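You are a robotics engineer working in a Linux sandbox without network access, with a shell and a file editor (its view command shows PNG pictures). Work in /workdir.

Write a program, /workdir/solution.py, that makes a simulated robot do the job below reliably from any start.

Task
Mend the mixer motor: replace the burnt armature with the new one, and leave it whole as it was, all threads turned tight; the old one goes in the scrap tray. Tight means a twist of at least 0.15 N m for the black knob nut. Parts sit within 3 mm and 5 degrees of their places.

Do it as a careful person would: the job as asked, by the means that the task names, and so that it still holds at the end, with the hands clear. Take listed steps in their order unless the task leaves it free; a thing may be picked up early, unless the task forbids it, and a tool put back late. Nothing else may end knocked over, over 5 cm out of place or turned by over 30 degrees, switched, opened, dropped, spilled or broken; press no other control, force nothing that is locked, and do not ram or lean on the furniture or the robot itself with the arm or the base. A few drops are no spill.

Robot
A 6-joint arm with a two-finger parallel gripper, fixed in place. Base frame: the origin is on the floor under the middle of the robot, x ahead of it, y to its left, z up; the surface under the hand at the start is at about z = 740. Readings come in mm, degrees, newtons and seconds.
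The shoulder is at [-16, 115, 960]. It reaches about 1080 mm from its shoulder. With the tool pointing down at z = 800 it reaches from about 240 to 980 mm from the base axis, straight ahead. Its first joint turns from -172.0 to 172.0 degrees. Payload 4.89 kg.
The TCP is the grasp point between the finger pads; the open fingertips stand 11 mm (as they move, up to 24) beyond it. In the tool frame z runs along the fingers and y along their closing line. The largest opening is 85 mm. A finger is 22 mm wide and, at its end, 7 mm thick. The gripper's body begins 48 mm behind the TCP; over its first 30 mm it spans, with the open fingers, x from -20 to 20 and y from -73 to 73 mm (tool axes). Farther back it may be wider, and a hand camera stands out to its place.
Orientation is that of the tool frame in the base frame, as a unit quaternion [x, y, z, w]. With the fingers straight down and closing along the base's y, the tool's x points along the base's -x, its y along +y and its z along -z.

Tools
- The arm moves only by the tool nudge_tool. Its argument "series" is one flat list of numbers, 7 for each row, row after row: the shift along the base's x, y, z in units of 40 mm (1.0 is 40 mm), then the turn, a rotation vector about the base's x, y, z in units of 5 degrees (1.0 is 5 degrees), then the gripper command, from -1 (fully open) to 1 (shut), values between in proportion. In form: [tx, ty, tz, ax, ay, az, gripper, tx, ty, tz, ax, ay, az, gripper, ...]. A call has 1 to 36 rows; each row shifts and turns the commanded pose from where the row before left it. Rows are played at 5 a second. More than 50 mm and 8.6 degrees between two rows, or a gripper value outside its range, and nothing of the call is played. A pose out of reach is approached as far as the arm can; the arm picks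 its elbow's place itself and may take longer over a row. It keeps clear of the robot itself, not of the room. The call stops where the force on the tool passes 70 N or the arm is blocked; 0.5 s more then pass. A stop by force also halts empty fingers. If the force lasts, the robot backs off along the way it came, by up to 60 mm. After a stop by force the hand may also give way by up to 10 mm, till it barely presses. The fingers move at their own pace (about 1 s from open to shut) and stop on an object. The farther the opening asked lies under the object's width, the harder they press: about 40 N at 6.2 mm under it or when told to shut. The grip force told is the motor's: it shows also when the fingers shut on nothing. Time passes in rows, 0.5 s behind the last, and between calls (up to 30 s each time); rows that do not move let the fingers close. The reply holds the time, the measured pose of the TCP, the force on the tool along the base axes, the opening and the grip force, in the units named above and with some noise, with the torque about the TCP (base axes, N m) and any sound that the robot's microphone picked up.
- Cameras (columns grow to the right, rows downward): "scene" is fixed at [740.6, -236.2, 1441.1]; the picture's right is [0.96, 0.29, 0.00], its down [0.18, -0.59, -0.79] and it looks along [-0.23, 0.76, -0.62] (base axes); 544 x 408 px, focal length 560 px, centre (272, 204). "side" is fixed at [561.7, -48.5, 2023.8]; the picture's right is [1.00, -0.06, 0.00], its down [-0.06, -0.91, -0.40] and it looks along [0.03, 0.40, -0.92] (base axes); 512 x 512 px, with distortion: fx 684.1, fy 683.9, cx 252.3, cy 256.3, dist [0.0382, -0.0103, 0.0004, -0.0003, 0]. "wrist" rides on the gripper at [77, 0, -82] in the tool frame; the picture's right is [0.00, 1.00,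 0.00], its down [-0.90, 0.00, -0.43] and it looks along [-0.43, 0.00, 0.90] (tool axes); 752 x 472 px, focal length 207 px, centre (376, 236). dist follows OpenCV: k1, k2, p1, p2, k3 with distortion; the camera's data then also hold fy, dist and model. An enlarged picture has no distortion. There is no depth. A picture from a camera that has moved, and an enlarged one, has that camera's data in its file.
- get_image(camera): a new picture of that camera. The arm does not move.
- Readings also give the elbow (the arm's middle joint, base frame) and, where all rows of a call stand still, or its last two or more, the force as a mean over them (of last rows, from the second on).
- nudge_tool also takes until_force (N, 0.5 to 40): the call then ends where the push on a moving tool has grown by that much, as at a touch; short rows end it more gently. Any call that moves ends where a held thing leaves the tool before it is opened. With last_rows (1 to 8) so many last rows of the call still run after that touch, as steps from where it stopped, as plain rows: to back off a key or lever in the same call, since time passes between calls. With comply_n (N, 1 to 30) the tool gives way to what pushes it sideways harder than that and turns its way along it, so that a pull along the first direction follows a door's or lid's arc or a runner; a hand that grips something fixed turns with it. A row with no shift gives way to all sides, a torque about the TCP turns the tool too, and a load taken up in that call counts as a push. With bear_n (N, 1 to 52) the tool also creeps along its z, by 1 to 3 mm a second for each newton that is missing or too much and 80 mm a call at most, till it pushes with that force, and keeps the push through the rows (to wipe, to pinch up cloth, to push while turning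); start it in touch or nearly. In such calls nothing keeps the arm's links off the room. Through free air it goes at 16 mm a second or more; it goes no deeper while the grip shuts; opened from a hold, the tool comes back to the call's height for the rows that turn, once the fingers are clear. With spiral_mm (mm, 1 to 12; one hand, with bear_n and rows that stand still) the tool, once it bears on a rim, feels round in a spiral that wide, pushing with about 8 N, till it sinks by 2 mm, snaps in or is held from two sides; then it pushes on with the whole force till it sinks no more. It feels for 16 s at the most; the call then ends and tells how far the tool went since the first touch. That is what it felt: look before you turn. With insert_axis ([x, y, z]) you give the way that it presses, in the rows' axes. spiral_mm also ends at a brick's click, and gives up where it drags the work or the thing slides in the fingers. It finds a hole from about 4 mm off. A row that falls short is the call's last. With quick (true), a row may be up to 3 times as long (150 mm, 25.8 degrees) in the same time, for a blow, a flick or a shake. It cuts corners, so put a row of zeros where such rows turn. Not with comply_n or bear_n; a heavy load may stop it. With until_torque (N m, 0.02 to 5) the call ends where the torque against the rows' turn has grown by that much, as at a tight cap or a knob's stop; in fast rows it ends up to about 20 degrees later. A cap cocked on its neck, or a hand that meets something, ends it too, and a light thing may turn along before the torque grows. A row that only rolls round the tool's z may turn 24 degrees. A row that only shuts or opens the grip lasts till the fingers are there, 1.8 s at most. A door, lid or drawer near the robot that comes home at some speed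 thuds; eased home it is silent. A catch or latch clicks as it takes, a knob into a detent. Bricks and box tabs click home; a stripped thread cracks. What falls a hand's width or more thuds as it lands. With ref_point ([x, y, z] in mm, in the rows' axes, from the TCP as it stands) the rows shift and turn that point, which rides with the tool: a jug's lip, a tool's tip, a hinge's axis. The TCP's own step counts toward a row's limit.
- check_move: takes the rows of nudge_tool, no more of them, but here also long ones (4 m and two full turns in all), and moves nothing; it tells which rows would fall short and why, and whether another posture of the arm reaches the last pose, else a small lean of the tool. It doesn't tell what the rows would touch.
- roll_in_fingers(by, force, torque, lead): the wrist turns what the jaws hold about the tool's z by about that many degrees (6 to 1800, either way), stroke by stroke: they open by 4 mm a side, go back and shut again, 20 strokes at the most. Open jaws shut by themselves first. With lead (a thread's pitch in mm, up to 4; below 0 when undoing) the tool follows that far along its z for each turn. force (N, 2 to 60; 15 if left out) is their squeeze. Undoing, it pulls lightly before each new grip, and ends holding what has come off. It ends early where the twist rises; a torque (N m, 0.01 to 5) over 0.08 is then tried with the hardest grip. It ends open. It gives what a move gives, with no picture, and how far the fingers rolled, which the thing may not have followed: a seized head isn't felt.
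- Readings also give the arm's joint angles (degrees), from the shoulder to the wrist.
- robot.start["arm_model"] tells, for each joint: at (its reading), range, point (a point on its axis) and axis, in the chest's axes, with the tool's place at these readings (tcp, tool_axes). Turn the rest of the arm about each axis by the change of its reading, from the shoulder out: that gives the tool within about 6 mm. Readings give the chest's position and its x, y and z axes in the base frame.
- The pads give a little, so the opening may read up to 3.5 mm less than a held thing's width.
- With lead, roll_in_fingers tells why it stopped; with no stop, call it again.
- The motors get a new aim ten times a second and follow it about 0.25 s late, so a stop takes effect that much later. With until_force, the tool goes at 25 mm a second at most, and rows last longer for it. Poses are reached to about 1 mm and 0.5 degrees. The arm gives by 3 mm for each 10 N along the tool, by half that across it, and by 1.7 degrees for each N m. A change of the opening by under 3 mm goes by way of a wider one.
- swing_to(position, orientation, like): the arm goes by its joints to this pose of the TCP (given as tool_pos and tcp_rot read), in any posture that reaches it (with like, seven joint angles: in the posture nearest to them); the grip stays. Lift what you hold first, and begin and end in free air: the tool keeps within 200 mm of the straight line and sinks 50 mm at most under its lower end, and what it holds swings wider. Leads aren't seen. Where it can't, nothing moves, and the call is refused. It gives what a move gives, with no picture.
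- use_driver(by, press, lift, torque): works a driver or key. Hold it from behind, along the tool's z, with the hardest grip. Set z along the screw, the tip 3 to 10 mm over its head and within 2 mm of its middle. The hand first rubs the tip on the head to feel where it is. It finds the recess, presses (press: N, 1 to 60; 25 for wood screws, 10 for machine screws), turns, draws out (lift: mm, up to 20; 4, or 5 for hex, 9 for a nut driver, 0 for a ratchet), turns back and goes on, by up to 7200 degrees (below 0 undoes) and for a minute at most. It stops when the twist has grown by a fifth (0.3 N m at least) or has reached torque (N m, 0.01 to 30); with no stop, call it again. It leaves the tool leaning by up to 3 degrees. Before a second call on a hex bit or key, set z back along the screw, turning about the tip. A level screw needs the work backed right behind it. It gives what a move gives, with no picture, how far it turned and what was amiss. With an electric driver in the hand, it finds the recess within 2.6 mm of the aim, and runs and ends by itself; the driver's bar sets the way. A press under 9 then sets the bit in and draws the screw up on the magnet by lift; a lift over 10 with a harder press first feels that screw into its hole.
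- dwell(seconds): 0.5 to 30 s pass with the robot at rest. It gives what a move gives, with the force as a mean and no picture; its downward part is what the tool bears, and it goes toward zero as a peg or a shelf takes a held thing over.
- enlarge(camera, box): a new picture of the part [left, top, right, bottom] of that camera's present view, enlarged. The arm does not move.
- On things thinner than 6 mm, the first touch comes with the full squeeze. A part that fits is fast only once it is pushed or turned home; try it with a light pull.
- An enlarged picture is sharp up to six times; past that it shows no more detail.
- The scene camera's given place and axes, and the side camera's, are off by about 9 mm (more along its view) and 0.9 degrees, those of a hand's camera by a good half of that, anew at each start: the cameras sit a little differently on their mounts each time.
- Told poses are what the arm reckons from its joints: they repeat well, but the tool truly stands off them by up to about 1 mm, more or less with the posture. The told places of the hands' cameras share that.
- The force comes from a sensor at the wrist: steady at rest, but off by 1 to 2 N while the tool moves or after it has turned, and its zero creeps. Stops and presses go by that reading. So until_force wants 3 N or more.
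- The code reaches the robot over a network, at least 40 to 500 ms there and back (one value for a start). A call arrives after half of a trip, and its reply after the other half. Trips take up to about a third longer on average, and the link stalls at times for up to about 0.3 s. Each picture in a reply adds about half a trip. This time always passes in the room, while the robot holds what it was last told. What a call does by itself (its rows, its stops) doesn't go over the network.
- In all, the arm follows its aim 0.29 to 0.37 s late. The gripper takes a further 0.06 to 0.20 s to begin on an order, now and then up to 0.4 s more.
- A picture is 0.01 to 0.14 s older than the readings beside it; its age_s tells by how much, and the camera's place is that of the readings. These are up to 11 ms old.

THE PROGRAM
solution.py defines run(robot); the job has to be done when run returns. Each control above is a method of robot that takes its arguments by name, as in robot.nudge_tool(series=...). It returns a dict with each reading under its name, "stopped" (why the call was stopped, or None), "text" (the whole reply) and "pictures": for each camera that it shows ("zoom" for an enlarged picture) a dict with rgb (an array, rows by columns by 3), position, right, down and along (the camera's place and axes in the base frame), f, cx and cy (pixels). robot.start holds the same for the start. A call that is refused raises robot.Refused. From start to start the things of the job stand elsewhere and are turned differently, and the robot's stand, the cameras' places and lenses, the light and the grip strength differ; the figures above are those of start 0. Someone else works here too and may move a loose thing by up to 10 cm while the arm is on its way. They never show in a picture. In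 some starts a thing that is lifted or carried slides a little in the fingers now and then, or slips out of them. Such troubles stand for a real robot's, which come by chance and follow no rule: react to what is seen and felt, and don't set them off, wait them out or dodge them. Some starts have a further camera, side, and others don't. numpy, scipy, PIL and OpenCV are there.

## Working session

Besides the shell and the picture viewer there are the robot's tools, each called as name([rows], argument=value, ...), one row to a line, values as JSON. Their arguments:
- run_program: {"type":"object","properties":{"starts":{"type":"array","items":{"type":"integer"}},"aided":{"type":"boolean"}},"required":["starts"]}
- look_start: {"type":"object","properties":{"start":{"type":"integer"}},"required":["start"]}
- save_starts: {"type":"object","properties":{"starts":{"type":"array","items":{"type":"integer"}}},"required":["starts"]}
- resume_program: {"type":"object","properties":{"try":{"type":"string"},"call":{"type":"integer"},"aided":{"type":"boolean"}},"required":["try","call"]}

Start 0 reads:
clock: 0.0
tool_pos: [397.9, 380.9, 1108.7]
tcp_rot: [0.0, 1.0, 0.0, 0.0]
ft_force: [0.0, 0.0, 0.0]
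wrist_torque: [0.0, 0.0, 0.0]
finger_gap: 85.2
grasp_force: 0.1
joint angles: [33.2, 0.1, 0.0, 94.9, 95.0, 90.0, 33.2]
elbow: [57.2, 6.1, 1385.1]
chest position: [0.1, 0.1, 960.0]
chest axes: [[1.0, 0.0, 0.0], [0.0, 1.0, 0.0], [0.0, 0.0, 1.0]]
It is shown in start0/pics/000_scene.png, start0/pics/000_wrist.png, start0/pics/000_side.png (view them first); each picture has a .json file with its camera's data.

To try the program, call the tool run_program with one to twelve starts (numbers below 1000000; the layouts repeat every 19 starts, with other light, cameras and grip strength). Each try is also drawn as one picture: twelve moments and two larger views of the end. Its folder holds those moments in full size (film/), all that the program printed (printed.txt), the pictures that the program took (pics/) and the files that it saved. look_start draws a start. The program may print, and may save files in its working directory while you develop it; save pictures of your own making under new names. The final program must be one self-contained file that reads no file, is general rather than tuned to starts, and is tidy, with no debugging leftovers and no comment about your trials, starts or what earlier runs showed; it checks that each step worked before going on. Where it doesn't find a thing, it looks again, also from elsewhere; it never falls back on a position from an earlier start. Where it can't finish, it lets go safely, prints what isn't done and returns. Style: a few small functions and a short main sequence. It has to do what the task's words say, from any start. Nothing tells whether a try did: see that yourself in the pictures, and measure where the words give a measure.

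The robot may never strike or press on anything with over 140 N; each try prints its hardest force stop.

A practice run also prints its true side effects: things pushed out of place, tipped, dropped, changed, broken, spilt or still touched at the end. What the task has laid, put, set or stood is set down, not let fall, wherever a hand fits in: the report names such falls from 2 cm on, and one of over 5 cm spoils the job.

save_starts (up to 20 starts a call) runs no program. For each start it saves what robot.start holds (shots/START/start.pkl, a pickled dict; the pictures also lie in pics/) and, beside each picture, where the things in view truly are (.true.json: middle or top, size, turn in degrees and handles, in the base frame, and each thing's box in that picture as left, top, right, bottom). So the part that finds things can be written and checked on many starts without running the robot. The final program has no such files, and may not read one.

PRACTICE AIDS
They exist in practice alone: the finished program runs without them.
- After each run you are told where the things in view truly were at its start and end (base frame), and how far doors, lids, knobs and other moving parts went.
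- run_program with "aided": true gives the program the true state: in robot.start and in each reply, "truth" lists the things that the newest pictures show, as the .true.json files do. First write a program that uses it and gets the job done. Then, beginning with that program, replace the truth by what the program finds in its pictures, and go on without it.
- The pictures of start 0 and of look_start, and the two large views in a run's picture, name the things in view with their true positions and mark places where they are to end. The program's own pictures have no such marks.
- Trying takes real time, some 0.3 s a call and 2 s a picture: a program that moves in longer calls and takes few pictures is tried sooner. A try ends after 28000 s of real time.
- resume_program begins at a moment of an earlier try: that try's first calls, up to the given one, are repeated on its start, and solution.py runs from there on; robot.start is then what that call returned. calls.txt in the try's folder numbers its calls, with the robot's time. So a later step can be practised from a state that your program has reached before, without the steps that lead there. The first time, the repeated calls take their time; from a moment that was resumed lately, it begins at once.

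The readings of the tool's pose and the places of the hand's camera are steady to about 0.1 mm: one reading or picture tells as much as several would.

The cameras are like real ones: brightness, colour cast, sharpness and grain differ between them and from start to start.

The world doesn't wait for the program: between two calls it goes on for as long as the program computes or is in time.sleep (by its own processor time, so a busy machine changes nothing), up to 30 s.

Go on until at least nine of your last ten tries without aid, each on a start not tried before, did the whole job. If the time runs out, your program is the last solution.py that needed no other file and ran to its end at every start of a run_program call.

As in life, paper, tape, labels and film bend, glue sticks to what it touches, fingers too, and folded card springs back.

```bash
cd /workdir; ls -laR . | head -50; cat start0/pics/*.json; nproc; free -g; python3 -V
```

```text
.:
total 16
drwxr-xr-x  4 agent agent 4096 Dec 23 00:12 .
drwxr-xr-x 22 root  root  4096 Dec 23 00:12 ..
drwxr-xr-x  2 agent agent 4096 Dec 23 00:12 pics
drwxr-xr-x  3 agent agent 4096 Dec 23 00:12 start0

./pics:
total 8
drwxr-xr-x 2 agent agent 4096 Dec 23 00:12 .
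drwxr-xr-x 4 agent agent 4096 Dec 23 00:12 ..

./start0:
total 12
drwxr-xr-x 3 agent agent 4096 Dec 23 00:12 .
drwxr-xr-x 4 agent agent 4096 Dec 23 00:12 ..
drwxr-xr-x 2 agent agent 4096 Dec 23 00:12 pics

./start0/pics:
total 1172
drwxr-xr-x 2 agent agent   4096 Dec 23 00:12 .
drwxr-xr-x 3 agent agent   4096 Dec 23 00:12 ..
-rw-r--r-- 1 agent agent    194 Jan  1  1970 000_scene.json
-rw-r--r-- 1 agent agent 335876 Jan  1  1970 000_scene.png
-rw-r--r-- 1 agent agent    274 Jan  1  1970 000_side.json
-rw-r--r-- 1 agent agent 379635 Jan  1  1970 000_side.png
-rw-r--r-- 1 agent agent    193 Jan  1  1970 000_wrist.json
-rw-r--r-- 1 agent agent 456029 Jan  1  1970 000_wrist.png
{"position": [740.6, -236.2, 1441.1], "right": [0.9577, 0.2879, 0.0], "down": [0.1771, -0.5892, -0.7884], "along": [-0.227, 0.755, -0.6152], "f": 560.5, "cx": 272.0, "cy": 204.0, "age_s": 0.082}{"position": [561.7, -48.5, 2023.8], "right": [0.998, -0.0635, 0.0], "down": [-0.0582, -0.9149, -0.3994], "along": [0.0254, 0.3986, -0.9168], "f": 684.1, "cx": 252.3, "cy": 256.3, "fy": 683.9, "dist": [0.0382, -0.0103, 0.0004, -0.0003, 0], "model": "radial", "age_s": 0.098}{"position": [321.0, 381.3, 1190.4], "right": [0.001, 1.0, 0.0004], "down": [0.9025, -0.0011, 0.4308], "along": [0.4308, -0.0001, -0.9025], "f": 207.3, "cx": 376.0, "cy": 236.0, "age_s": 0.085}2
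               total        used        free      shared  buff/cache   available
Mem:               3           0           3           0           0           3
Swap:              0           0           0
Python 3.13.15
```

View /workdir/start0/pics/000_scene.png

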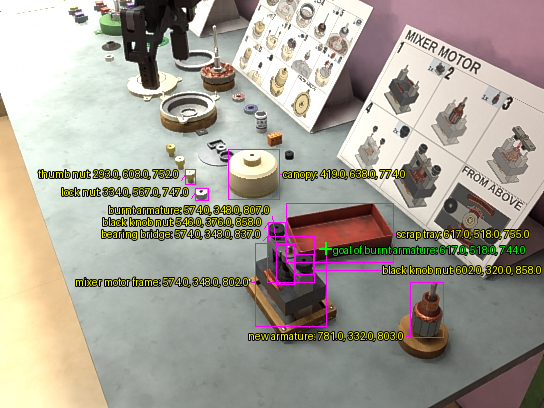

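View /workdir/start0/pics/000_wrist.png

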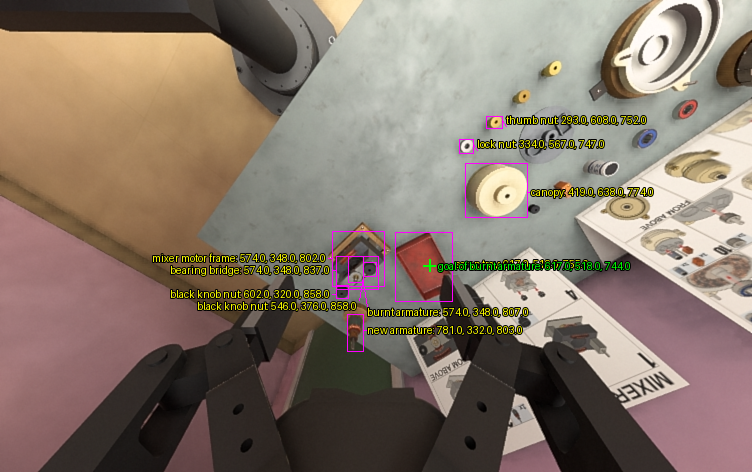

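View /workdir/start0/pics/000_side.png

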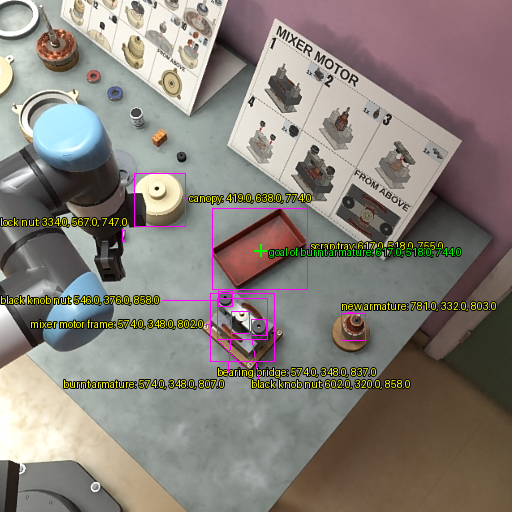

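save_starts(starts=[0,1,2,3,4,5,6,7,8,9,10,11,12,13,14,15,16,17,18])

```text
shots/0: start.pkl, pics/000_scene.true.json, pics/000_wrist.true.json, pics/000_side.true.json
shots/1: start.pkl, pics/000_scene.true.json, pics/000_wrist.true.json, pics/000_side.true.json
shots/2: start.pkl, pics/000_scene.true.json, pics/000_wrist.true.json, pics/000_side.true.json
shots/3: start.pkl, pics/000_scene.true.json, pics/000_wrist.true.json, pics/000_side.true.json
shots/4: start.pkl, pics/000_scene.true.json, pics/000_wrist.true.json, pics/000_side.true.json
shots/5: start.pkl, pics/000_scene.true.json, pics/000_wrist.true.json, pics/000_side.true.json
shots/6: start.pkl, pics/000_scene.true.json, pics/000_wrist.true.json, pics/000_side.true.json
shots/7: start.pkl, pics/000_scene.true.json, pics/000_wrist.true.json, pics/000_side.true.json
shots/8: start.pkl, pics/000_scene.true.json, pics/000_wrist.true.json, pics/000_side.true.json
shots/9: start.pkl, pics/000_scene.true.json, pics/000_wrist.true.json, pics/000_side.true.json
shots/10: start.pkl, pics/000_scene.true.json, pics/000_wrist.true.json, pics/000_side.true.json
shots/11: start.pkl, pics/000_scene.true.json, pics/000_wrist.true.json, pics/000_side.true.json
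shots/12: start.pkl, pics/000_scene.true.json, pics/000_wrist.true.json, pics/000_side.true.json
shots/13: start.pkl, pics/000_scene.true.json, pics/000_wrist.true.json, pics/000_side.true.json
shots/14: start.pkl, pics/000_scene.true.json, pics/000_wrist.true.json, pics/000_side.true.json
shots/15: start.pkl, pics/000_scene.true.json, pics/000_wrist.true.json, pics/000_side.true.json
shots/16: start.pkl, pics/000_scene.true.json, pics/000_wrist.true.json, pics/000_side.true.json
shots/17: start.pkl, pics/000_scene.true.json, pics/000_wrist.true.json, pics/000_side.true.json
shots/18: start.pkl, pics/000_scene.true.json, pics/000_wrist.true.json, pics/000_side.true.json
```

```bash
cd /workdir; cat shots/0/pics/000_scene.true.json; echo; python3 -c "
import pickle
s=pickle.load(open('shots/0/start.pkl','rb'))
for k,v in s.items():
    if k=='pictures':
        for c,p in v.items(): print(c,{a:(b if a!='rgb' else b.shape) for a,b in p.items()})
    else: print(k,repr(v))
"; pip list 2>/dev/null
```

```text
{"time_s": 0.0, "things": [{"name": "new armature", "centre": [781.0, 332.0, 803.0], "size": [41.0, 39.0, 114.0], "yaw": -63.0, "tilt": 0, "foot_top_z": [746.0, 860.0], "box": [410, 282, 443, 337]}, {"name": "bearing bridge", "centre": [574.0, 348.0, 837.0], "size": [101.0, 24.0, 27.0], "yaw": -45.0, "tilt": 0, "foot_top_z": [824.0, 851.0], "box": [267, 236, 314, 282]}, {"name": "black knob nut", "centre": [546.0, 376.0, 858.0], "size": [25.0, 24.0, 20.0], "yaw": -45.0, "tilt": 0, "foot_top_z": [848.0, 868.0], "box": [268, 222, 285, 241]}, {"name": "black knob nut", "centre": [602.0, 320.0, 858.0], "size": [25.0, 24.0, 20.0], "yaw": -45.0, "tilt": 0, "foot_top_z": [848.0, 868.0], "box": [295, 254, 313, 274]}, {"name": "burnt armature", "centre": [574.0, 348.0, 807.0],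 "size": [41.0, 39.0, 114.0], "yaw": -45.0, "tilt": 0, "foot_top_z": [750.0, 864.0], "box": [276, 244, 294, 284]}, {"name": "mixer scrap", "top": [617.0, 518.0, 744.0], "size": [89.0, 164.0], "yaw": 121.0}, {"name": "mixer motor frame", "centre": [574.0, 348.0, 802.0], "size": [101.0, 71.0, 112.0], "yaw": -45.0, "tilt": 0, "foot_top_z": [746.0, 858.0], "box": [255, 243, 326, 326]}, {"name": "lock nut", "centre": [334.0, 567.0, 747.0], "size": [24.0, 23.0, 14.0], "yaw": -45.0, "tilt": 0, "foot_top_z": [740.0, 754.0], "box": [195, 188, 208, 200]}, {"name": "canopy", "centre": [419.0, 638.0, 774.0], "size": [103.0, 101.0, 69.0], "yaw": -45.0, "tilt": 0, "foot_top_z": [740.0, 809.0], "box": [228, 149, 279, 199]}, {"name": "thumb nut", "centre": [293.0, 608.0, 752.0], "size": [20.0, 19.0, 25.0], "yaw": -45.0, "tilt": 0, "foot_top_z": [740.0, 765.0], "box": [185, 169, 195, 184]}, {"name": "scrap tray", "centre": [617.0, 518.0, 755.0], "size": [95.0, 170.0, 30.0], "yaw": 121.0, "tilt": 0, "foot_top_z": [740.0, 770.0], "box": [286, 203, 393, 262]}]}
stopped None
text 'clock: 0.0\ntool_pos: [397.9, 380.9, 1108.7]\ntcp_rot: [0.0, 1.0, 0.0, 0.0]\nft_force: [0.0, 0.0, 0.0]\nwrist_torque: [0.0, 0.0, 0.0]\nfinger_gap: 85.2\ngrasp_force: 0.1\njoint angles: [33.2, 0.1, 0.0, 94.9, 95.0, 90.0, 33.2]\nelbow: [57.2, 6.1, 1385.1]\nchest position: [0.1, 0.1, 960.0]\nchest axes: [[1.0, 0.0, 0.0], [0.0, 1.0, 0.0], [0.0, 0.0, 1.0]]'
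clock 0.0
tool_pos [397.9, 380.9, 1108.7]
tcp_rot [0.0, 1.0, 0.0, 0.0]
ft_force [0.0, 0.0, 0.0]
wrist_torque [0.0, 0.0, 0.0]
finger_gap 85.2
grasp_force 0.1
joint angles [33.2, 0.1, 0.0, 94.9, 95.0, 90.0, 33.2]
elbow [57.2, 6.1, 1385.1]
chest position [0.1, 0.1, 960.0]
chest axes [[1.0, 0.0, 0.0], [0.0, 1.0, 0.0], [0.0, 0.0, 1.0]]
scene {'position': array([ 740.6, -236.2, 1441.1]), 'right': array([0.9577, 0.2879, 0.    ]), 'down': array([ 0.1771, -0.5892, -0.7884]), 'along': array([-0.227 ,  0.755 , -0.6152]), 'f': 560.5, 'cx': 272.0, 'cy': 204.0, 'age_s': 0.082, 'rgb': (408, 544, 3)}
wrist {'position': array([ 321. ,  381.3, 1190.4]), 'right': array([1.e-03, 1.e+00, 4.e-04]), 'down': array([ 0.9025, -0.0011,  0.4308]), 'along': array([ 4.308e-01, -1.000e-04, -9.025e-01]), 'f': 207.3, 'cx': 376.0, 'cy': 236.0, 'age_s': 0.085, 'rgb': (472, 752, 3)}
side {'position': array([ 561.7,  -48.5, 2023.8]), 'right': array([ 0.998 , -0.0635,  0.    ]), 'down': array([-0.0582, -0.9149, -0.3994]), 'along': array([ 0.0254,  0.3986, -0.9168]), 'f': 684.1, 'cx': 252.3, 'cy': 256.3, 'fy': 683.9, 'dist': array([ 0.0382, -0.0103,  0.0004, -0.0003,  0.    ]), 'model': 'radial', 'age_s': 0.098, 'rgb': (512, 512, 3)}
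arm_model {'at': [33.19, 0.12, 0.0, 94.9, 95.0, 90.0, 33.2], 'range': [[-170.0, 170.0], [-95.0, 112.0], [0.0, 0.0], [2.0, 164.0], [-66.0, 273.0], [-170.0, 170.0], [-175.0, 175.0]], 'point': [[60.0, 0.0, 0.0], [-15.5, 115.5, 0.0], [-15.5, 115.5, 0.0], [56.9, 6.3, 425.0], [383.7, 220.1, 390.7], [314.2, 326.4, 390.7], [397.9, 381.1, 290.7]], 'axis': [[0.0, 0.0, 1.0], [-0.5474, 0.8369, 0.0], [0.0, 0.0, 0.0], [-0.5474, 0.8369, 0.0], [0.5474, -0.8369, 0.0], [-0.8369, -0.5474, 0.0003], [-0.0002, -0.0002, -1.0]], 'slides': [False, False, False, False, False, False, False], 'tcp': [397.8, 381.1, 148.7], 'tool_axes': [[-1.0, 0.0003, 0.0002], [0.0003, 1.0, -0.0002], [-0.0002, -0.0002, -1.0]]}
```

```bash
cd /workdir; cat > truth_table.py <<'E'
import pickle,json,glob,sys
for i in range(19):
    s=pickle.load(open(f'shots/{i}/start.pkl','rb'))
    print('---',i,s['tool_pos'],s['tcp_rot'],s['chest position'],s['joint angles'],list(s['pictures']), s['pictures']['scene']['position'])
    seen={}
    for f in glob.glob(f'shots/{i}/pics/*.true.json'):
        for t in json.load(open(f))['things']:
            k=(t['name'],str(t.get('centre',t.get('top'))))
            seen.setdefault(k,[t,[]])[1].append(f.split('_')[-1][:2])
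    for k in sorted(seen):
        t,c=seen[k]; print('   ',k,t['size'],t['yaw'],t.get('foot_top_z'),c)
E
python3 truth_table.py
python3 -c "
from PIL import Image
for cam,(w,h) in (('scene',(544,408)),('wrist',(752,472))):
  for j,r in enumerate((range(1,10),range(10,19))):
    m=Image.new('RGB',(w*3,h*3))
    for n,i in enumerate(r):
        m.paste(Image.open(f'shots/{i}/pics/000_{cam}.png'),(n%3*w,n//3*h))
    m.save(f'/tmp/m_{cam}{j}.png')
"
```

```text
--- 0 [397.9, 380.9, 1108.7] [0.0, 1.0, 0.0, 0.0] [0.1, 0.1, 960.0] [33.2, 0.1, 0.0, 94.9, 95.0, 90.0, 33.2] ['scene', 'wrist', 'side'] [ 740.6 -236.2 1441.1]
    ('bearing bridge', '[574.0, 348.0, 837.0]') [101.0, 24.0, 27.0] -45.0 [824.0, 851.0] ['wr', 'si', 'sc']
    ('black knob nut', '[546.0, 376.0, 858.0]') [25.0, 24.0, 20.0] -45.0 [848.0, 868.0] ['wr', 'si', 'sc']
    ('black knob nut', '[602.0, 320.0, 858.0]') [25.0, 24.0, 20.0] -45.0 [848.0, 868.0] ['wr', 'si', 'sc']
    ('burnt armature', '[574.0, 348.0, 807.0]') [41.0, 39.0, 114.0] -45.0 [750.0, 864.0] ['wr', 'si', 'sc']
    ('canopy', '[419.0, 638.0, 774.0]') [103.0, 101.0, 69.0] -45.0 [740.0, 809.0] ['wr', 'si', 'sc']
    ('lock nut', '[334.0, 567.0, 747.0]') [24.0, 23.0, 14.0] -45.0 [740.0, 754.0] ['wr', 'si', 'sc']
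    ('mixer motor frame', '[574.0, 348.0, 802.0]') [101.0, 71.0, 112.0] -45.0 [746.0, 858.0] ['wr', 'si', 'sc']
    ('mixer scrap', '[617.0, 518.0, 744.0]') [89.0, 164.0] 121.0 None ['wr', 'si', 'sc']
    ('new armature', '[781.0, 332.0, 803.0]') [41.0, 39.0, 114.0] -63.0 [746.0, 860.0] ['wr', 'si', 'sc']
    ('scrap tray', '[617.0, 518.0, 755.0]') [95.0, 170.0, 30.0] 121.0 [740.0, 770.0] ['wr', 'si', 'sc']
    ('thumb nut', '[293.0, 608.0, 752.0]') [20.0, 19.0, 25.0] -45.0 [740.0, 765.0] ['wr', 'si', 'sc']
--- 1 [584.7, 21.4, 1110.1] [0.0, 1.0, 0.0, 0.001] [0.3, -0.1, 959.8] [-12.5, 2.3, 0.0, 92.5, 94.9, 90.0, -12.5] ['scene', 'wrist', 'side'] [ 818.  -200.5 1506.6]
    ('bearing bridge', '[468.0, 454.0, 837.0]') [101.0, 24.0, 27.0] -45.0 [824.0, 851.0] ['wr', 'si', 'sc']
    ('black knob nut', '[440.0, 482.0, 858.0]') [25.0, 24.0, 20.0] -45.0 [848.0, 868.0] ['wr', 'si', 'sc']
    ('black knob nut', '[496.0, 426.0, 858.0]') [25.0, 24.0, 20.0] -45.0 [848.0, 868.0] ['wr', 'si', 'sc']
    ('burnt armature', '[468.0, 454.0, 807.0]') [41.0, 39.0, 114.0] -45.0 [750.0, 864.0] ['wr', 'si', 'sc']
    ('mixer scrap', '[491.0, 644.0, 744.0]') [89.0, 164.0] 44.0 None ['wr', 'si', 'sc']
    ('new armature', '[646.0, 436.0, 803.0]') [41.0, 39.0, 114.0] -42.0 [746.0, 860.0] ['wr', 'si', 'sc']
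--- 2 [292.7, 406.0, 1117.1] [0.0, 1.0, 0.0, 0.0] [0.1, -0.2, 960.1] [43.5, -5.8, 0.0, 99.2, 93.4, 90.0, 43.5] ['scene', 'wrist', 'side'] [  -9.7  627.2 1475.1]
    ('bearing bridge', '[503.0, 419.0, 837.0]') [101.0, 24.0, 27.0] -45.0 [824.0, 851.0] ['wr', 'si', 'sc']
    ('black knob nut', '[475.0, 447.0, 858.0]') [25.0, 24.0, 20.0] -45.0 [848.0, 868.0] ['wr', 'si', 'sc']
    ('black knob nut', '[532.0, 390.0, 858.0]') [25.0, 24.0, 20.0] -45.0 [848.0, 868.0] ['wr', 'si', 'sc']
    ('burnt armature', '[503.0, 419.0, 807.0]') [41.0, 39.0, 114.0] -45.0 [750.0, 864.0] ['wr', 'si', 'sc']
    ('lock nut', '[263.0, 638.0, 747.0]') [24.0, 23.0, 14.0] -45.0 [740.0, 754.0] ['wr', 'si', 'sc']
    ('mixer motor frame', '[503.0, 419.0, 802.0]') [101.0, 71.0, 112.0] -45.0 [746.0, 858.0] ['wr', 'si', 'sc']
    ('mixer scrap', '[524.0, 599.0, 744.0]') [89.0, 164.0] 56.0 None ['wr', 'si', 'sc']
    ('new armature', '[726.0, 390.0, 803.0]') [41.0, 39.0, 114.0] -70.0 [746.0, 860.0] ['wr', 'si', 'sc']
--- 3 [270.4, 338.6, 1075.1] [0.0, 1.0, 0.0, 0.0] [-0.0, -0.2, 960.1] [38.5, -15.4, 0.0, 113.1, 97.7, 90.0, 38.5] ['scene', 'wrist', 'side'] [ 628.6  -84.  1565.5]
    ('bearing bridge', '[539.0, 383.0, 837.0]') [101.0, 24.0, 27.0] -45.0 [824.0, 851.0] ['wr', 'si', 'sc']
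    ('black knob nut', '[511.0, 412.0, 858.0]') [25.0, 24.0, 20.0] -45.0 [848.0, 868.0] ['wr', 'si', 'sc']
    ('black knob nut', '[567.0, 355.0, 858.0]') [25.0, 24.0, 20.0] -45.0 [848.0, 868.0] ['wr', 'si', 'sc']
    ('burnt armature', '[539.0, 383.0, 807.0]') [41.0, 39.0, 114.0] -45.0 [750.0, 864.0] ['wr', 'si', 'sc']
    ('lock nut', '[298.0, 602.0, 747.0]') [24.0, 23.0, 14.0] -45.0 [740.0, 754.0] ['wr', 'si', 'sc']
    ('mixer motor frame', '[539.0, 383.0, 802.0]') [101.0, 71.0, 112.0] -45.0 [746.0, 858.0] ['wr', 'si', 'sc']
    ('mixer scrap', '[667.0, 515.0, 744.0]') [89.0, 164.0] 133.0 None ['wr', 'si', 'sc']
    ('new armature', '[785.0, 433.0, 803.0]') [41.0, 39.0, 114.0] -49.0 [746.0, 860.0] ['wr', 'si', 'sc']
    ('thumb nut', '[257.0, 643.0, 752.0]') [20.0, 19.0, 25.0] -45.0 [740.0, 765.0] ['wr', 'si', 'sc']
--- 4 [520.5, 195.7, 1128.8] [0.001, 1.0, 0.001, 0.001] [-0.1, -0.1, 960.0] [7.5, -1.4, 0.0, 93.4, 92.2, 89.9, 7.6] ['scene', 'wrist', 'side'] [-181.3  605.4 1872. ]
    ('armature stand', '[669.0, 377.0, 749.0]') [72.0, 72.0, 19.0] -77.0 [740.0, 759.0] ['wr', 'si', 'sc']
    ('bearing bridge', '[468.0, 383.0, 837.0]') [101.0, 24.0, 27.0] -45.0 [824.0, 851.0] ['wr', 'si', 'sc']
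    ('black knob nut', '[440.0, 412.0, 858.0]') [25.0, 24.0, 20.0] -45.0 [848.0, 868.0] ['wr', 'si', 'sc']
    ('black knob nut', '[496.0, 355.0, 858.0]') [25.0, 24.0, 20.0] -45.0 [848.0, 868.0] ['wr', 'si', 'sc']
    ('burnt armature', '[468.0, 383.0, 807.0]') [41.0, 39.0, 114.0] -45.0 [750.0, 864.0] ['wr', 'si', 'sc']
    ('mixer motor frame', '[468.0, 383.0, 802.0]') [101.0, 71.0, 112.0] -45.0 [746.0, 858.0] ['wr', 'si', 'sc']
    ('mixer scrap', '[498.0, 594.0, 744.0]') [89.0, 164.0] -15.0 None ['wr', 'si', 'sc']
    ('new armature', '[669.0, 377.0, 803.0]') [41.0, 39.0, 114.0] -77.0 [746.0, 860.0] ['wr', 'si', 'sc']
--- 5 [642.9, 36.8, 1049.8] [0.0, 1.0, 0.0, 0.001] [-0.1, 0.2, 959.9] [-9.7, 11.6, 0.0, 90.9, 102.5, 90.0, -9.7] ['scene', 'wrist', 'side'] [-147.2  631.6 1859.5]
    ('bearing bridge', '[468.0, 454.0, 837.0]') [101.0, 24.0, 27.0] -45.0 [824.0, 851.0] ['wr', 'si', 'sc']
    ('black knob nut', '[440.0, 482.0, 858.0]') [25.0, 24.0, 20.0] -45.0 [848.0, 868.0] ['wr', 'si', 'sc']
    ('black knob nut', '[496.0, 426.0, 858.0]') [25.0, 24.0, 20.0] -45.0 [848.0, 868.0] ['wr', 'si', 'sc']
    ('burnt armature', '[468.0, 454.0, 807.0]') [41.0, 39.0, 114.0] -45.0 [750.0, 864.0] ['wr', 'si', 'sc']
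    ('mixer scrap', '[565.0, 569.0, 744.0]') [89.0, 164.0] 8.0 None ['wr', 'si', 'sc']
    ('new armature', '[744.0, 487.0, 803.0]') [41.0, 39.0, 114.0] -52.0 [746.0, 860.0] ['wr', 'si', 'sc']
--- 6 [129.0, 561.7, 1092.9] [0.0, 1.0, 0.0, 0.0] [0.1, -0.1, 959.9] [69.3, 8.2, 0.0, 88.5, 96.7, 90.0, 69.3] ['scene', 'wrist', 'side'] [ 737.6 -114.1 1463.5]
    ('bearing bridge', '[574.0, 419.0, 837.0]') [101.0, 24.0, 27.0] -45.0 [824.0, 851.0] ['wr', 'si', 'sc']
    ('black knob nut', '[546.0, 447.0, 858.0]') [25.0, 24.0, 20.0] -45.0 [848.0, 868.0] ['wr', 'si', 'sc']
    ('black knob nut', '[602.0, 390.0, 858.0]') [25.0, 24.0, 20.0] -45.0 [848.0, 868.0] ['wr', 'si', 'sc']
    ('burnt armature', '[574.0, 419.0, 807.0]') [41.0, 39.0, 114.0] -45.0 [750.0, 864.0] ['wr', 'si', 'sc']
    ('lock nut', '[334.0, 638.0, 747.0]') [24.0, 23.0, 14.0] -45.0 [740.0, 754.0] ['wr', 'si', 'sc']
    ('mixer scrap', '[617.0, 595.0, 744.0]') [89.0, 164.0] 34.0 None ['wr', 'si', 'sc']
    ('new armature', '[824.0, 438.0, 803.0]') [41.0, 39.0, 114.0] -48.0 [746.0, 860.0] ['wr', 'si', 'sc']
    ('thumb nut', '[214.0, 758.0, 752.0]') [20.0, 19.0, 25.0] -45.0 [740.0, 765.0] ['wr', 'si', 'sc']
    ('thumb nut', '[253.0, 718.0, 752.0]') [20.0, 19.0, 25.0] -45.0 [740.0, 765.0] ['wr', 'si', 'sc']
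    ('thumb nut', '[293.0, 679.0, 752.0]') [20.0, 19.0, 25.0] -45.0 [740.0, 765.0] ['wr', 'si', 'sc']
--- 7 [551.5, -43.1, 1031.8] [0.0, 1.0, 0.0, 0.0] [-0.0, 0.1, 960.1] [-20.8, -0.1, 0.0, 106.6, 106.5, 90.0, -20.8] ['scene', 'wrist', 'side'] [ 803.1 -224.4 1532.1]
    ('bearing bridge', '[574.0, 419.0, 837.0]') [101.0, 24.0, 27.0] -45.0 [824.0, 851.0] ['wr', 'si', 'sc']
    ('black knob nut', '[546.0, 447.0, 858.0]') [25.0, 24.0, 20.0] -45.0 [848.0, 868.0] ['wr', 'si', 'sc']
    ('black knob nut', '[602.0, 390.0, 858.0]') [25.0, 24.0, 20.0] -45.0 [848.0, 868.0] ['wr', 'si', 'sc']
    ('burnt armature', '[574.0, 419.0, 807.0]') [41.0, 39.0, 114.0] -45.0 [750.0, 864.0] ['wr', 'si', 'sc']
    ('mixer scrap', '[651.0, 551.0, 744.0]') [89.0, 164.0] 80.0 None ['wr', 'si', 'sc']
    ('new armature', '[823.0, 426.0, 803.0]') [41.0, 39.0, 114.0] -44.0 [746.0, 860.0] ['wr', 'si', 'sc']
--- 8 [192.7, 553.2, 1050.4] [0.003, 1.0, 0.001, 0.0] [0.0, -0.1, 960.1] [62.9, 9.5, 0.0, 93.3, 102.8, 90.0, 63.2] ['scene', 'wrist', 'side'] [  -3.9  895.1 1485.4]
    ('bearing bridge', '[503.0, 560.0, 837.0]') [101.0, 24.0, 27.0] -45.0 [824.0, 851.0] ['wr', 'si', 'sc']
    ('black knob nut', '[475.0, 588.0, 858.0]') [25.0, 24.0, 20.0] -45.0 [848.0, 868.0] ['wr', 'si', 'sc']
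    ('black knob nut', '[532.0, 532.0, 858.0]') [25.0, 24.0, 20.0] -45.0 [848.0, 868.0] ['wr', 'si', 'sc']
    ('burnt armature', '[503.0, 560.0, 807.0]') [41.0, 39.0, 114.0] -45.0 [750.0, 864.0] ['wr', 'si', 'sc']
    ('canopy', '[348.0, 850.0, 774.0]') [103.0, 101.0, 69.0] -45.0 [740.0, 809.0] ['wr', 'si', 'sc']
    ('lock nut', '[263.0, 779.0, 747.0]') [24.0, 23.0, 14.0] -45.0 [740.0, 754.0] ['wr', 'si', 'sc']
    ('mixer motor frame', '[503.0, 560.0, 802.0]') [101.0, 71.0, 112.0] -45.0 [746.0, 858.0] ['wr', 'si', 'sc']
    ('mixer scrap', '[446.0, 729.0, 744.0]') [89.0, 164.0] 116.0 None ['wr', 'si', 'sc']
    ('new armature', '[784.0, 617.0, 803.0]') [41.0, 39.0, 114.0] -46.0 [746.0, 860.0] ['wr', 'si', 'sc']
    ('scrap tray', '[446.0, 729.0, 755.0]') [95.0, 170.0, 30.0] 116.0 [740.0, 770.0] ['wr', 'si', 'sc']
    ('thumb nut', '[182.0, 860.0, 752.0]') [20.0, 19.0, 25.0] -45.0 [740.0, 765.0] ['wr', 'si', 'sc']
    ('thumb nut', '[222.0, 820.0, 752.0]') [20.0, 19.0, 25.0] -45.0 [740.0, 765.0] ['wr', 'si', 'sc']
--- 9 [354.4, 345.3, 1047.7] [0.001, 1.0, 0.0, 0.0] [-0.3, -0.2, 960.0] [32.4, -6.4, 0.0, 110.1, 103.7, 90.0, 32.4] ['scene', 'wrist', 'side'] [  -5.3  718.3 1399.2]
    ('bearing bridge', '[574.0, 489.0, 837.0]') [101.0, 24.0, 27.0] -45.0 [824.0, 851.0] ['wr', 'si', 'sc']
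    ('black knob nut', '[546.0, 518.0, 858.0]') [25.0, 24.0, 20.0] -45.0 [848.0, 868.0] ['wr', 'si', 'sc']
    ('black knob nut', '[602.0, 461.0, 858.0]') [25.0, 24.0, 20.0] -45.0 [848.0, 868.0] ['wr', 'si', 'sc']
    ('burnt armature', '[574.0, 489.0, 807.0]') [41.0, 39.0, 114.0] -45.0 [750.0, 864.0] ['wr', 'si', 'sc']
    ('mixer motor frame', '[574.0, 489.0, 802.0]') [101.0, 71.0, 112.0] -45.0 [746.0, 858.0] ['wr', 'si', 'sc']
    ('mixer scrap', '[594.0, 630.0, 744.0]') [89.0, 164.0] -124.0 None ['wr', 'si', 'sc']
    ('new armature', '[711.0, 444.0, 803.0]') [41.0, 39.0, 114.0] -37.0 [746.0, 860.0] ['wr', 'si', 'sc']
--- 10 [532.2, 176.3, 1101.5] [0.0, 1.0, 0.0, 0.0] [0.1, -0.0, 959.9] [5.0, -0.5, 0.0, 96.6, 96.0, 90.0, 5.0] ['scene', 'wrist', 'side'] [-249.   757.2 1693.3]
    ('bearing bridge', '[539.0, 454.0, 837.0]') [101.0, 24.0, 27.0] -45.0 [824.0, 851.0] ['wr', 'si', 'sc']
    ('black knob nut', '[511.0, 482.0, 858.0]') [25.0, 24.0, 20.0] -45.0 [848.0, 868.0] ['wr', 'si', 'sc']
    ('black knob nut', '[567.0, 426.0, 858.0]') [25.0, 24.0, 20.0] -45.0 [848.0, 868.0] ['wr', 'si', 'sc']
    ('burnt armature', '[539.0, 454.0, 807.0]') [41.0, 39.0, 114.0] -45.0 [750.0, 864.0] ['wr', 'si', 'sc']
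    ('mixer motor frame', '[539.0, 454.0, 802.0]') [101.0, 71.0, 112.0] -45.0 [746.0, 858.0] ['wr', 'si', 'sc']
    ('mixer scrap', '[632.0, 601.0, 744.0]') [89.0, 164.0] 28.0 None ['wr', 'si', 'sc']
    ('new armature', '[772.0, 428.0, 803.0]') [41.0, 39.0, 114.0] -58.0 [746.0, 860.0] ['wr', 'si', 'sc']
--- 11 [177.7, 555.8, 1091.7] [0.0, 1.0, 0.001, 0.0] [0.1, 0.1, 959.9] [64.4, 8.5, 0.0, 88.4, 97.0, 90.0, 64.4] ['scene', 'wrist', 'side'] [ 739.4 -147.1 1318.4]
    ('bearing bridge', '[539.0, 454.0, 837.0]') [101.0, 24.0, 27.0] -45.0 [824.0, 851.0] ['wr', 'si', 'sc']
    ('black knob nut', '[511.0, 482.0, 858.0]') [25.0, 24.0, 20.0] -45.0 [848.0, 868.0] ['wr', 'si', 'sc']
    ('black knob nut', '[567.0, 426.0, 858.0]') [25.0, 24.0, 20.0] -45.0 [848.0, 868.0] ['wr', 'si', 'sc']
    ('burnt armature', '[539.0, 454.0, 807.0]') [41.0, 39.0, 114.0] -45.0 [750.0, 864.0] ['wr', 'si', 'sc']
    ('canopy', '[383.0, 744.0, 774.0]') [103.0, 101.0, 69.0] -45.0 [740.0, 809.0] ['wr', 'si', 'sc']
    ('lock nut', '[298.0, 673.0, 747.0]') [24.0, 23.0, 14.0] -45.0 [740.0, 754.0] ['wr', 'si', 'sc']
    ('mixer scrap', '[612.0, 600.0, 744.0]') [89.0, 164.0] -87.0 None ['wr', 'si', 'sc']
    ('new armature', '[787.0, 470.0, 803.0]') [41.0, 39.0, 114.0] -31.0 [746.0, 860.0] ['wr', 'si', 'sc']
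    ('thumb nut', '[178.0, 793.0, 752.0]') [20.0, 19.0, 25.0] -45.0 [740.0, 765.0] ['wr', 'si', 'sc']
    ('thumb nut', '[218.0, 754.0, 752.0]') [20.0, 19.0, 25.0] -45.0 [740.0, 765.0] ['wr', 'si', 'sc']
    ('thumb nut', '[257.0, 714.0, 752.0]') [20.0, 19.0, 25.0] -45.0 [740.0, 765.0] ['wr', 'si', 'sc']
--- 12 [139.2, 501.9, 1084.4] [0.0, 1.0, 0.0, 0.0] [0.0, 0.0, 959.9] [65.8, 0.3, 0.0, 98.2, 98.6, 90.0, 65.8] ['scene', 'wrist', 'side'] [ 781.4   69.3 1535.5]
    ('bearing bridge', '[539.0, 595.0, 837.0]') [101.0, 24.0, 27.0] -45.0 [824.0, 851.0] ['wr', 'si', 'sc']
    ('black knob nut', '[511.0, 624.0, 858.0]') [25.0, 24.0, 20.0] -45.0 [848.0, 868.0] ['wr', 'si', 'sc']
    ('black knob nut', '[567.0, 567.0, 858.0]') [25.0, 24.0, 20.0] -45.0 [848.0, 868.0] ['wr', 'si', 'sc']
    ('burnt armature', '[539.0, 595.0, 807.0]') [41.0, 39.0, 114.0] -45.0 [750.0, 864.0] ['wr', 'si', 'sc']
    ('mixer scrap', '[479.0, 763.0, 744.0]') [89.0, 164.0] -68.0 None ['wr', 'si', 'sc']
    ('new armature', '[730.0, 695.0, 803.0]') [41.0, 39.0, 114.0] -62.0 [746.0, 860.0] ['wr', 'si', 'sc']
--- 13 [548.6, 111.8, 1024.9] [0.001, 1.0, 0.0, -0.001] [0.0, 0.1, 960.0] [-2.6, 1.3, 0.0, 106.2, 107.4, 90.0, -2.6] ['scene', 'wrist', 'side'] [ 812.9  -86.2 1556.2]
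    ('bearing bridge', '[680.0, 454.0, 837.0]') [101.0, 24.0, 27.0] -45.0 [824.0, 851.0] ['wr', 'si', 'sc']
    ('black knob nut', '[652.0, 483.0, 858.0]') [25.0, 24.0, 20.0] -45.0 [848.0, 868.0] ['wr', 'si', 'sc']
    ('black knob nut', '[708.0, 426.0, 858.0]') [25.0, 24.0, 20.0] -45.0 [848.0, 868.0] ['wr', 'si', 'sc']
    ('burnt armature', '[680.0, 454.0, 807.0]') [41.0, 39.0, 114.0] -45.0 [750.0, 864.0] ['wr', 'si', 'sc']
    ('mixer motor frame', '[680.0, 454.0, 802.0]') [101.0, 71.0, 112.0] -45.0 [746.0, 858.0] ['wr', 'si', 'sc']
    ('mixer scrap', '[728.0, 629.0, 744.0]') [89.0, 164.0] -40.0 None ['wr', 'si', 'sc']
    ('new armature', '[781.0, 490.0, 803.0]') [41.0, 39.0, 114.0] -24.0 [746.0, 860.0] ['wr', 'si', 'sc']
--- 14 [374.2, 300.9, 1109.0] [0.0, 1.0, 0.0, 0.0] [-0.1, 0.1, 960.1] [25.8, -10.5, 0.0, 104.4, 93.9, 90.0, 25.9] ['scene', 'wrist', 'side'] [ 564.6 -252.5 1405.6]
    ('bearing bridge', '[574.0, 348.0, 837.0]') [101.0, 24.0, 27.0] -45.0 [824.0, 851.0] ['wr', 'si', 'sc']
    ('black knob nut', '[546.0, 376.0, 858.0]') [25.0, 24.0, 20.0] -45.0 [848.0, 868.0] ['wr', 'si', 'sc']
    ('black knob nut', '[602.0, 320.0, 858.0]') [25.0, 24.0, 20.0] -45.0 [848.0, 868.0] ['wr', 'si', 'sc']
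    ('burnt armature', '[574.0, 348.0, 807.0]') [41.0, 39.0, 114.0] -45.0 [750.0, 864.0] ['wr', 'si', 'sc']
    ('mixer motor frame', '[574.0, 348.0, 802.0]') [101.0, 71.0, 112.0] -45.0 [746.0, 858.0] ['wr', 'si', 'sc']
    ('mixer scrap', '[560.0, 551.0, 744.0]') [89.0, 164.0] -39.0 None ['wr', 'si', 'sc']
    ('new armature', '[749.0, 356.0, 803.0]') [41.0, 39.0, 114.0] -53.0 [746.0, 860.0] ['wr', 'si', 'sc']
--- 15 [471.6, 415.3, 1055.0] [0.002, 1.0, 0.0, 0.0] [-0.0, 0.0, 959.9] [32.0, 11.6, 0.0, 90.1, 101.7, 90.0, 32.2] ['scene', 'wrist', 'side'] [ -77.2  554.1 1482.8]
    ('armature stand', '[652.0, 345.0, 749.0]') [72.0, 72.0, 19.0] -43.0 [740.0, 759.0] ['wr', 'si', 'sc']
    ('bearing bridge', '[503.0, 348.0, 837.0]') [101.0, 24.0, 27.0] -45.0 [824.0, 851.0] ['wr', 'si', 'sc']
    ('black knob nut', '[475.0, 376.0, 858.0]') [25.0, 24.0, 20.0] -45.0 [848.0, 868.0] ['wr', 'si', 'sc']
    ('black knob nut', '[532.0, 320.0, 858.0]') [25.0, 24.0, 20.0] -45.0 [848.0, 868.0] ['wr', 'si', 'sc']
    ('burnt armature', '[503.0, 348.0, 807.0]') [41.0, 39.0, 114.0] -45.0 [750.0, 864.0] ['wr', 'si', 'sc']
    ('canopy', '[348.0, 638.0, 774.0]') [103.0, 101.0, 69.0] -45.0 [740.0, 809.0] ['wr', 'si', 'sc']
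    ('leaflet', '[717.0, 665.0, 873.0]') [420.0, 193.0, 265.0] -46.0 [740.0, 1005.0] ['wr', 'si', 'sc']
    ('lock nut', '[263.0, 567.0, 747.0]') [24.0, 23.0, 14.0] -45.0 [740.0, 754.0] ['wr', 'si', 'sc']
    ('mixer motor frame', '[503.0, 348.0, 802.0]') [101.0, 71.0, 112.0] -45.0 [746.0, 858.0] ['wr', 'si', 'sc']
    ('mixer scrap', '[568.0, 507.0, 744.0]') [89.0, 164.0] -46.0 None ['wr', 'si', 'sc']
    ('new armature', '[652.0, 345.0, 803.0]') [41.0, 39.0, 114.0] -43.0 [746.0, 860.0] ['wr', 'si', 'sc']
    ('scrap tray', '[568.0, 507.0, 755.0]') [95.0, 170.0, 30.0] -46.0 [740.0, 770.0] ['wr', 'si', 'sc']
--- 16 [538.5, 154.9, 1043.0] [-0.002, 1.0, 0.0, 0.0] [0.0, -0.0, 959.8] [2.4, 0.8, 0.0, 104.0, 104.8, 90.0, 2.3] ['scene', 'wrist', 'side'] [  14.7  555.9 1485.5]
    ('bearing bridge', '[645.0, 490.0, 837.0]') [101.0, 24.0, 27.0] -45.0 [824.0, 851.0] ['wr', 'si', 'sc']
    ('black knob nut', '[616.0, 518.0, 858.0]') [25.0, 24.0, 20.0] -45.0 [848.0, 868.0] ['wr', 'si', 'sc']
    ('black knob nut', '[673.0, 461.0, 858.0]') [25.0, 24.0, 20.0] -45.0 [848.0, 868.0] ['wr', 'si', 'sc']
    ('burnt armature', '[645.0, 490.0, 807.0]') [41.0, 39.0, 114.0] -45.0 [750.0, 864.0] ['wr', 'si', 'sc']
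    ('mixer motor frame', '[645.0, 490.0, 802.0]') [101.0, 71.0, 112.0] -45.0 [746.0, 858.0] ['wr', 'si', 'sc']
    ('mixer scrap', '[634.0, 719.0, 744.0]') [89.0, 164.0] -41.0 None ['wr', 'si', 'sc']
    ('new armature', '[804.0, 409.0, 803.0]') [41.0, 39.0, 114.0] -60.0 [746.0, 860.0] ['wr', 'si', 'sc']
--- 17 [521.4, 205.8, 1051.4] [0.0, 1.0, 0.0, 0.0] [-0.1, -0.1, 959.9] [8.7, 0.8, 0.0, 102.7, 103.4, 90.0, 8.7] ['scene', 'wrist', 'side'] [  38.6  872.2 1437.5]
    ('bearing bridge', '[539.0, 525.0, 837.0]') [101.0, 24.0, 27.0] -45.0 [824.0, 851.0] ['wr', 'si', 'sc']
    ('black knob nut', '[511.0, 553.0, 858.0]') [25.0, 24.0, 20.0] -45.0 [848.0, 868.0] ['wr', 'si', 'sc']
    ('black knob nut', '[567.0, 496.0, 858.0]') [25.0, 24.0, 20.0] -45.0 [848.0, 868.0] ['wr', 'si', 'sc']
    ('burnt armature', '[539.0, 525.0, 807.0]') [41.0, 39.0, 114.0] -45.0 [750.0, 864.0] ['wr', 'si', 'sc']
    ('mixer motor frame', '[539.0, 525.0, 802.0]') [101.0, 71.0, 112.0] -45.0 [746.0, 858.0] ['wr', 'si', 'sc']
    ('mixer scrap', '[466.0, 689.0, 744.0]') [89.0, 164.0] 141.0 None ['wr', 'si', 'sc']
    ('new armature', '[709.0, 614.0, 803.0]') [41.0, 39.0, 114.0] -81.0 [746.0, 860.0] ['wr', 'si', 'sc']
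--- 18 [559.9, -28.2, 1072.7] [0.0, 1.0, 0.0, 0.0] [-0.1, 0.1, 960.0] [-18.8, -0.4, 0.0, 100.8, 100.3, 90.0, -18.7] ['scene', 'wrist', 'side'] [ 887.5 -138.8 1552.2]
    ('bearing bridge', '[539.0, 383.0, 837.0]') [101.0, 24.0, 27.0] -45.0 [824.0, 851.0] ['wr', 'si', 'sc']
    ('black knob nut', '[511.0, 412.0, 858.0]') [25.0, 24.0, 20.0] -45.0 [848.0, 868.0] ['wr', 'si', 'sc']
    ('black knob nut', '[567.0, 355.0, 858.0]') [25.0, 24.0, 20.0] -45.0 [848.0, 868.0] ['wr', 'si', 'sc']
    ('burnt armature', '[539.0, 383.0, 807.0]') [41.0, 39.0, 114.0] -45.0 [750.0, 864.0] ['wr', 'si', 'sc']
    ('mixer scrap', '[554.0, 576.0, 744.0]') [89.0, 164.0] -27.0 None ['wr', 'si', 'sc']
    ('new armature', '[774.0, 406.0, 803.0]') [41.0, 39.0, 114.0] -82.0 [746.0, 860.0] ['wr', 'si', 'sc']
```

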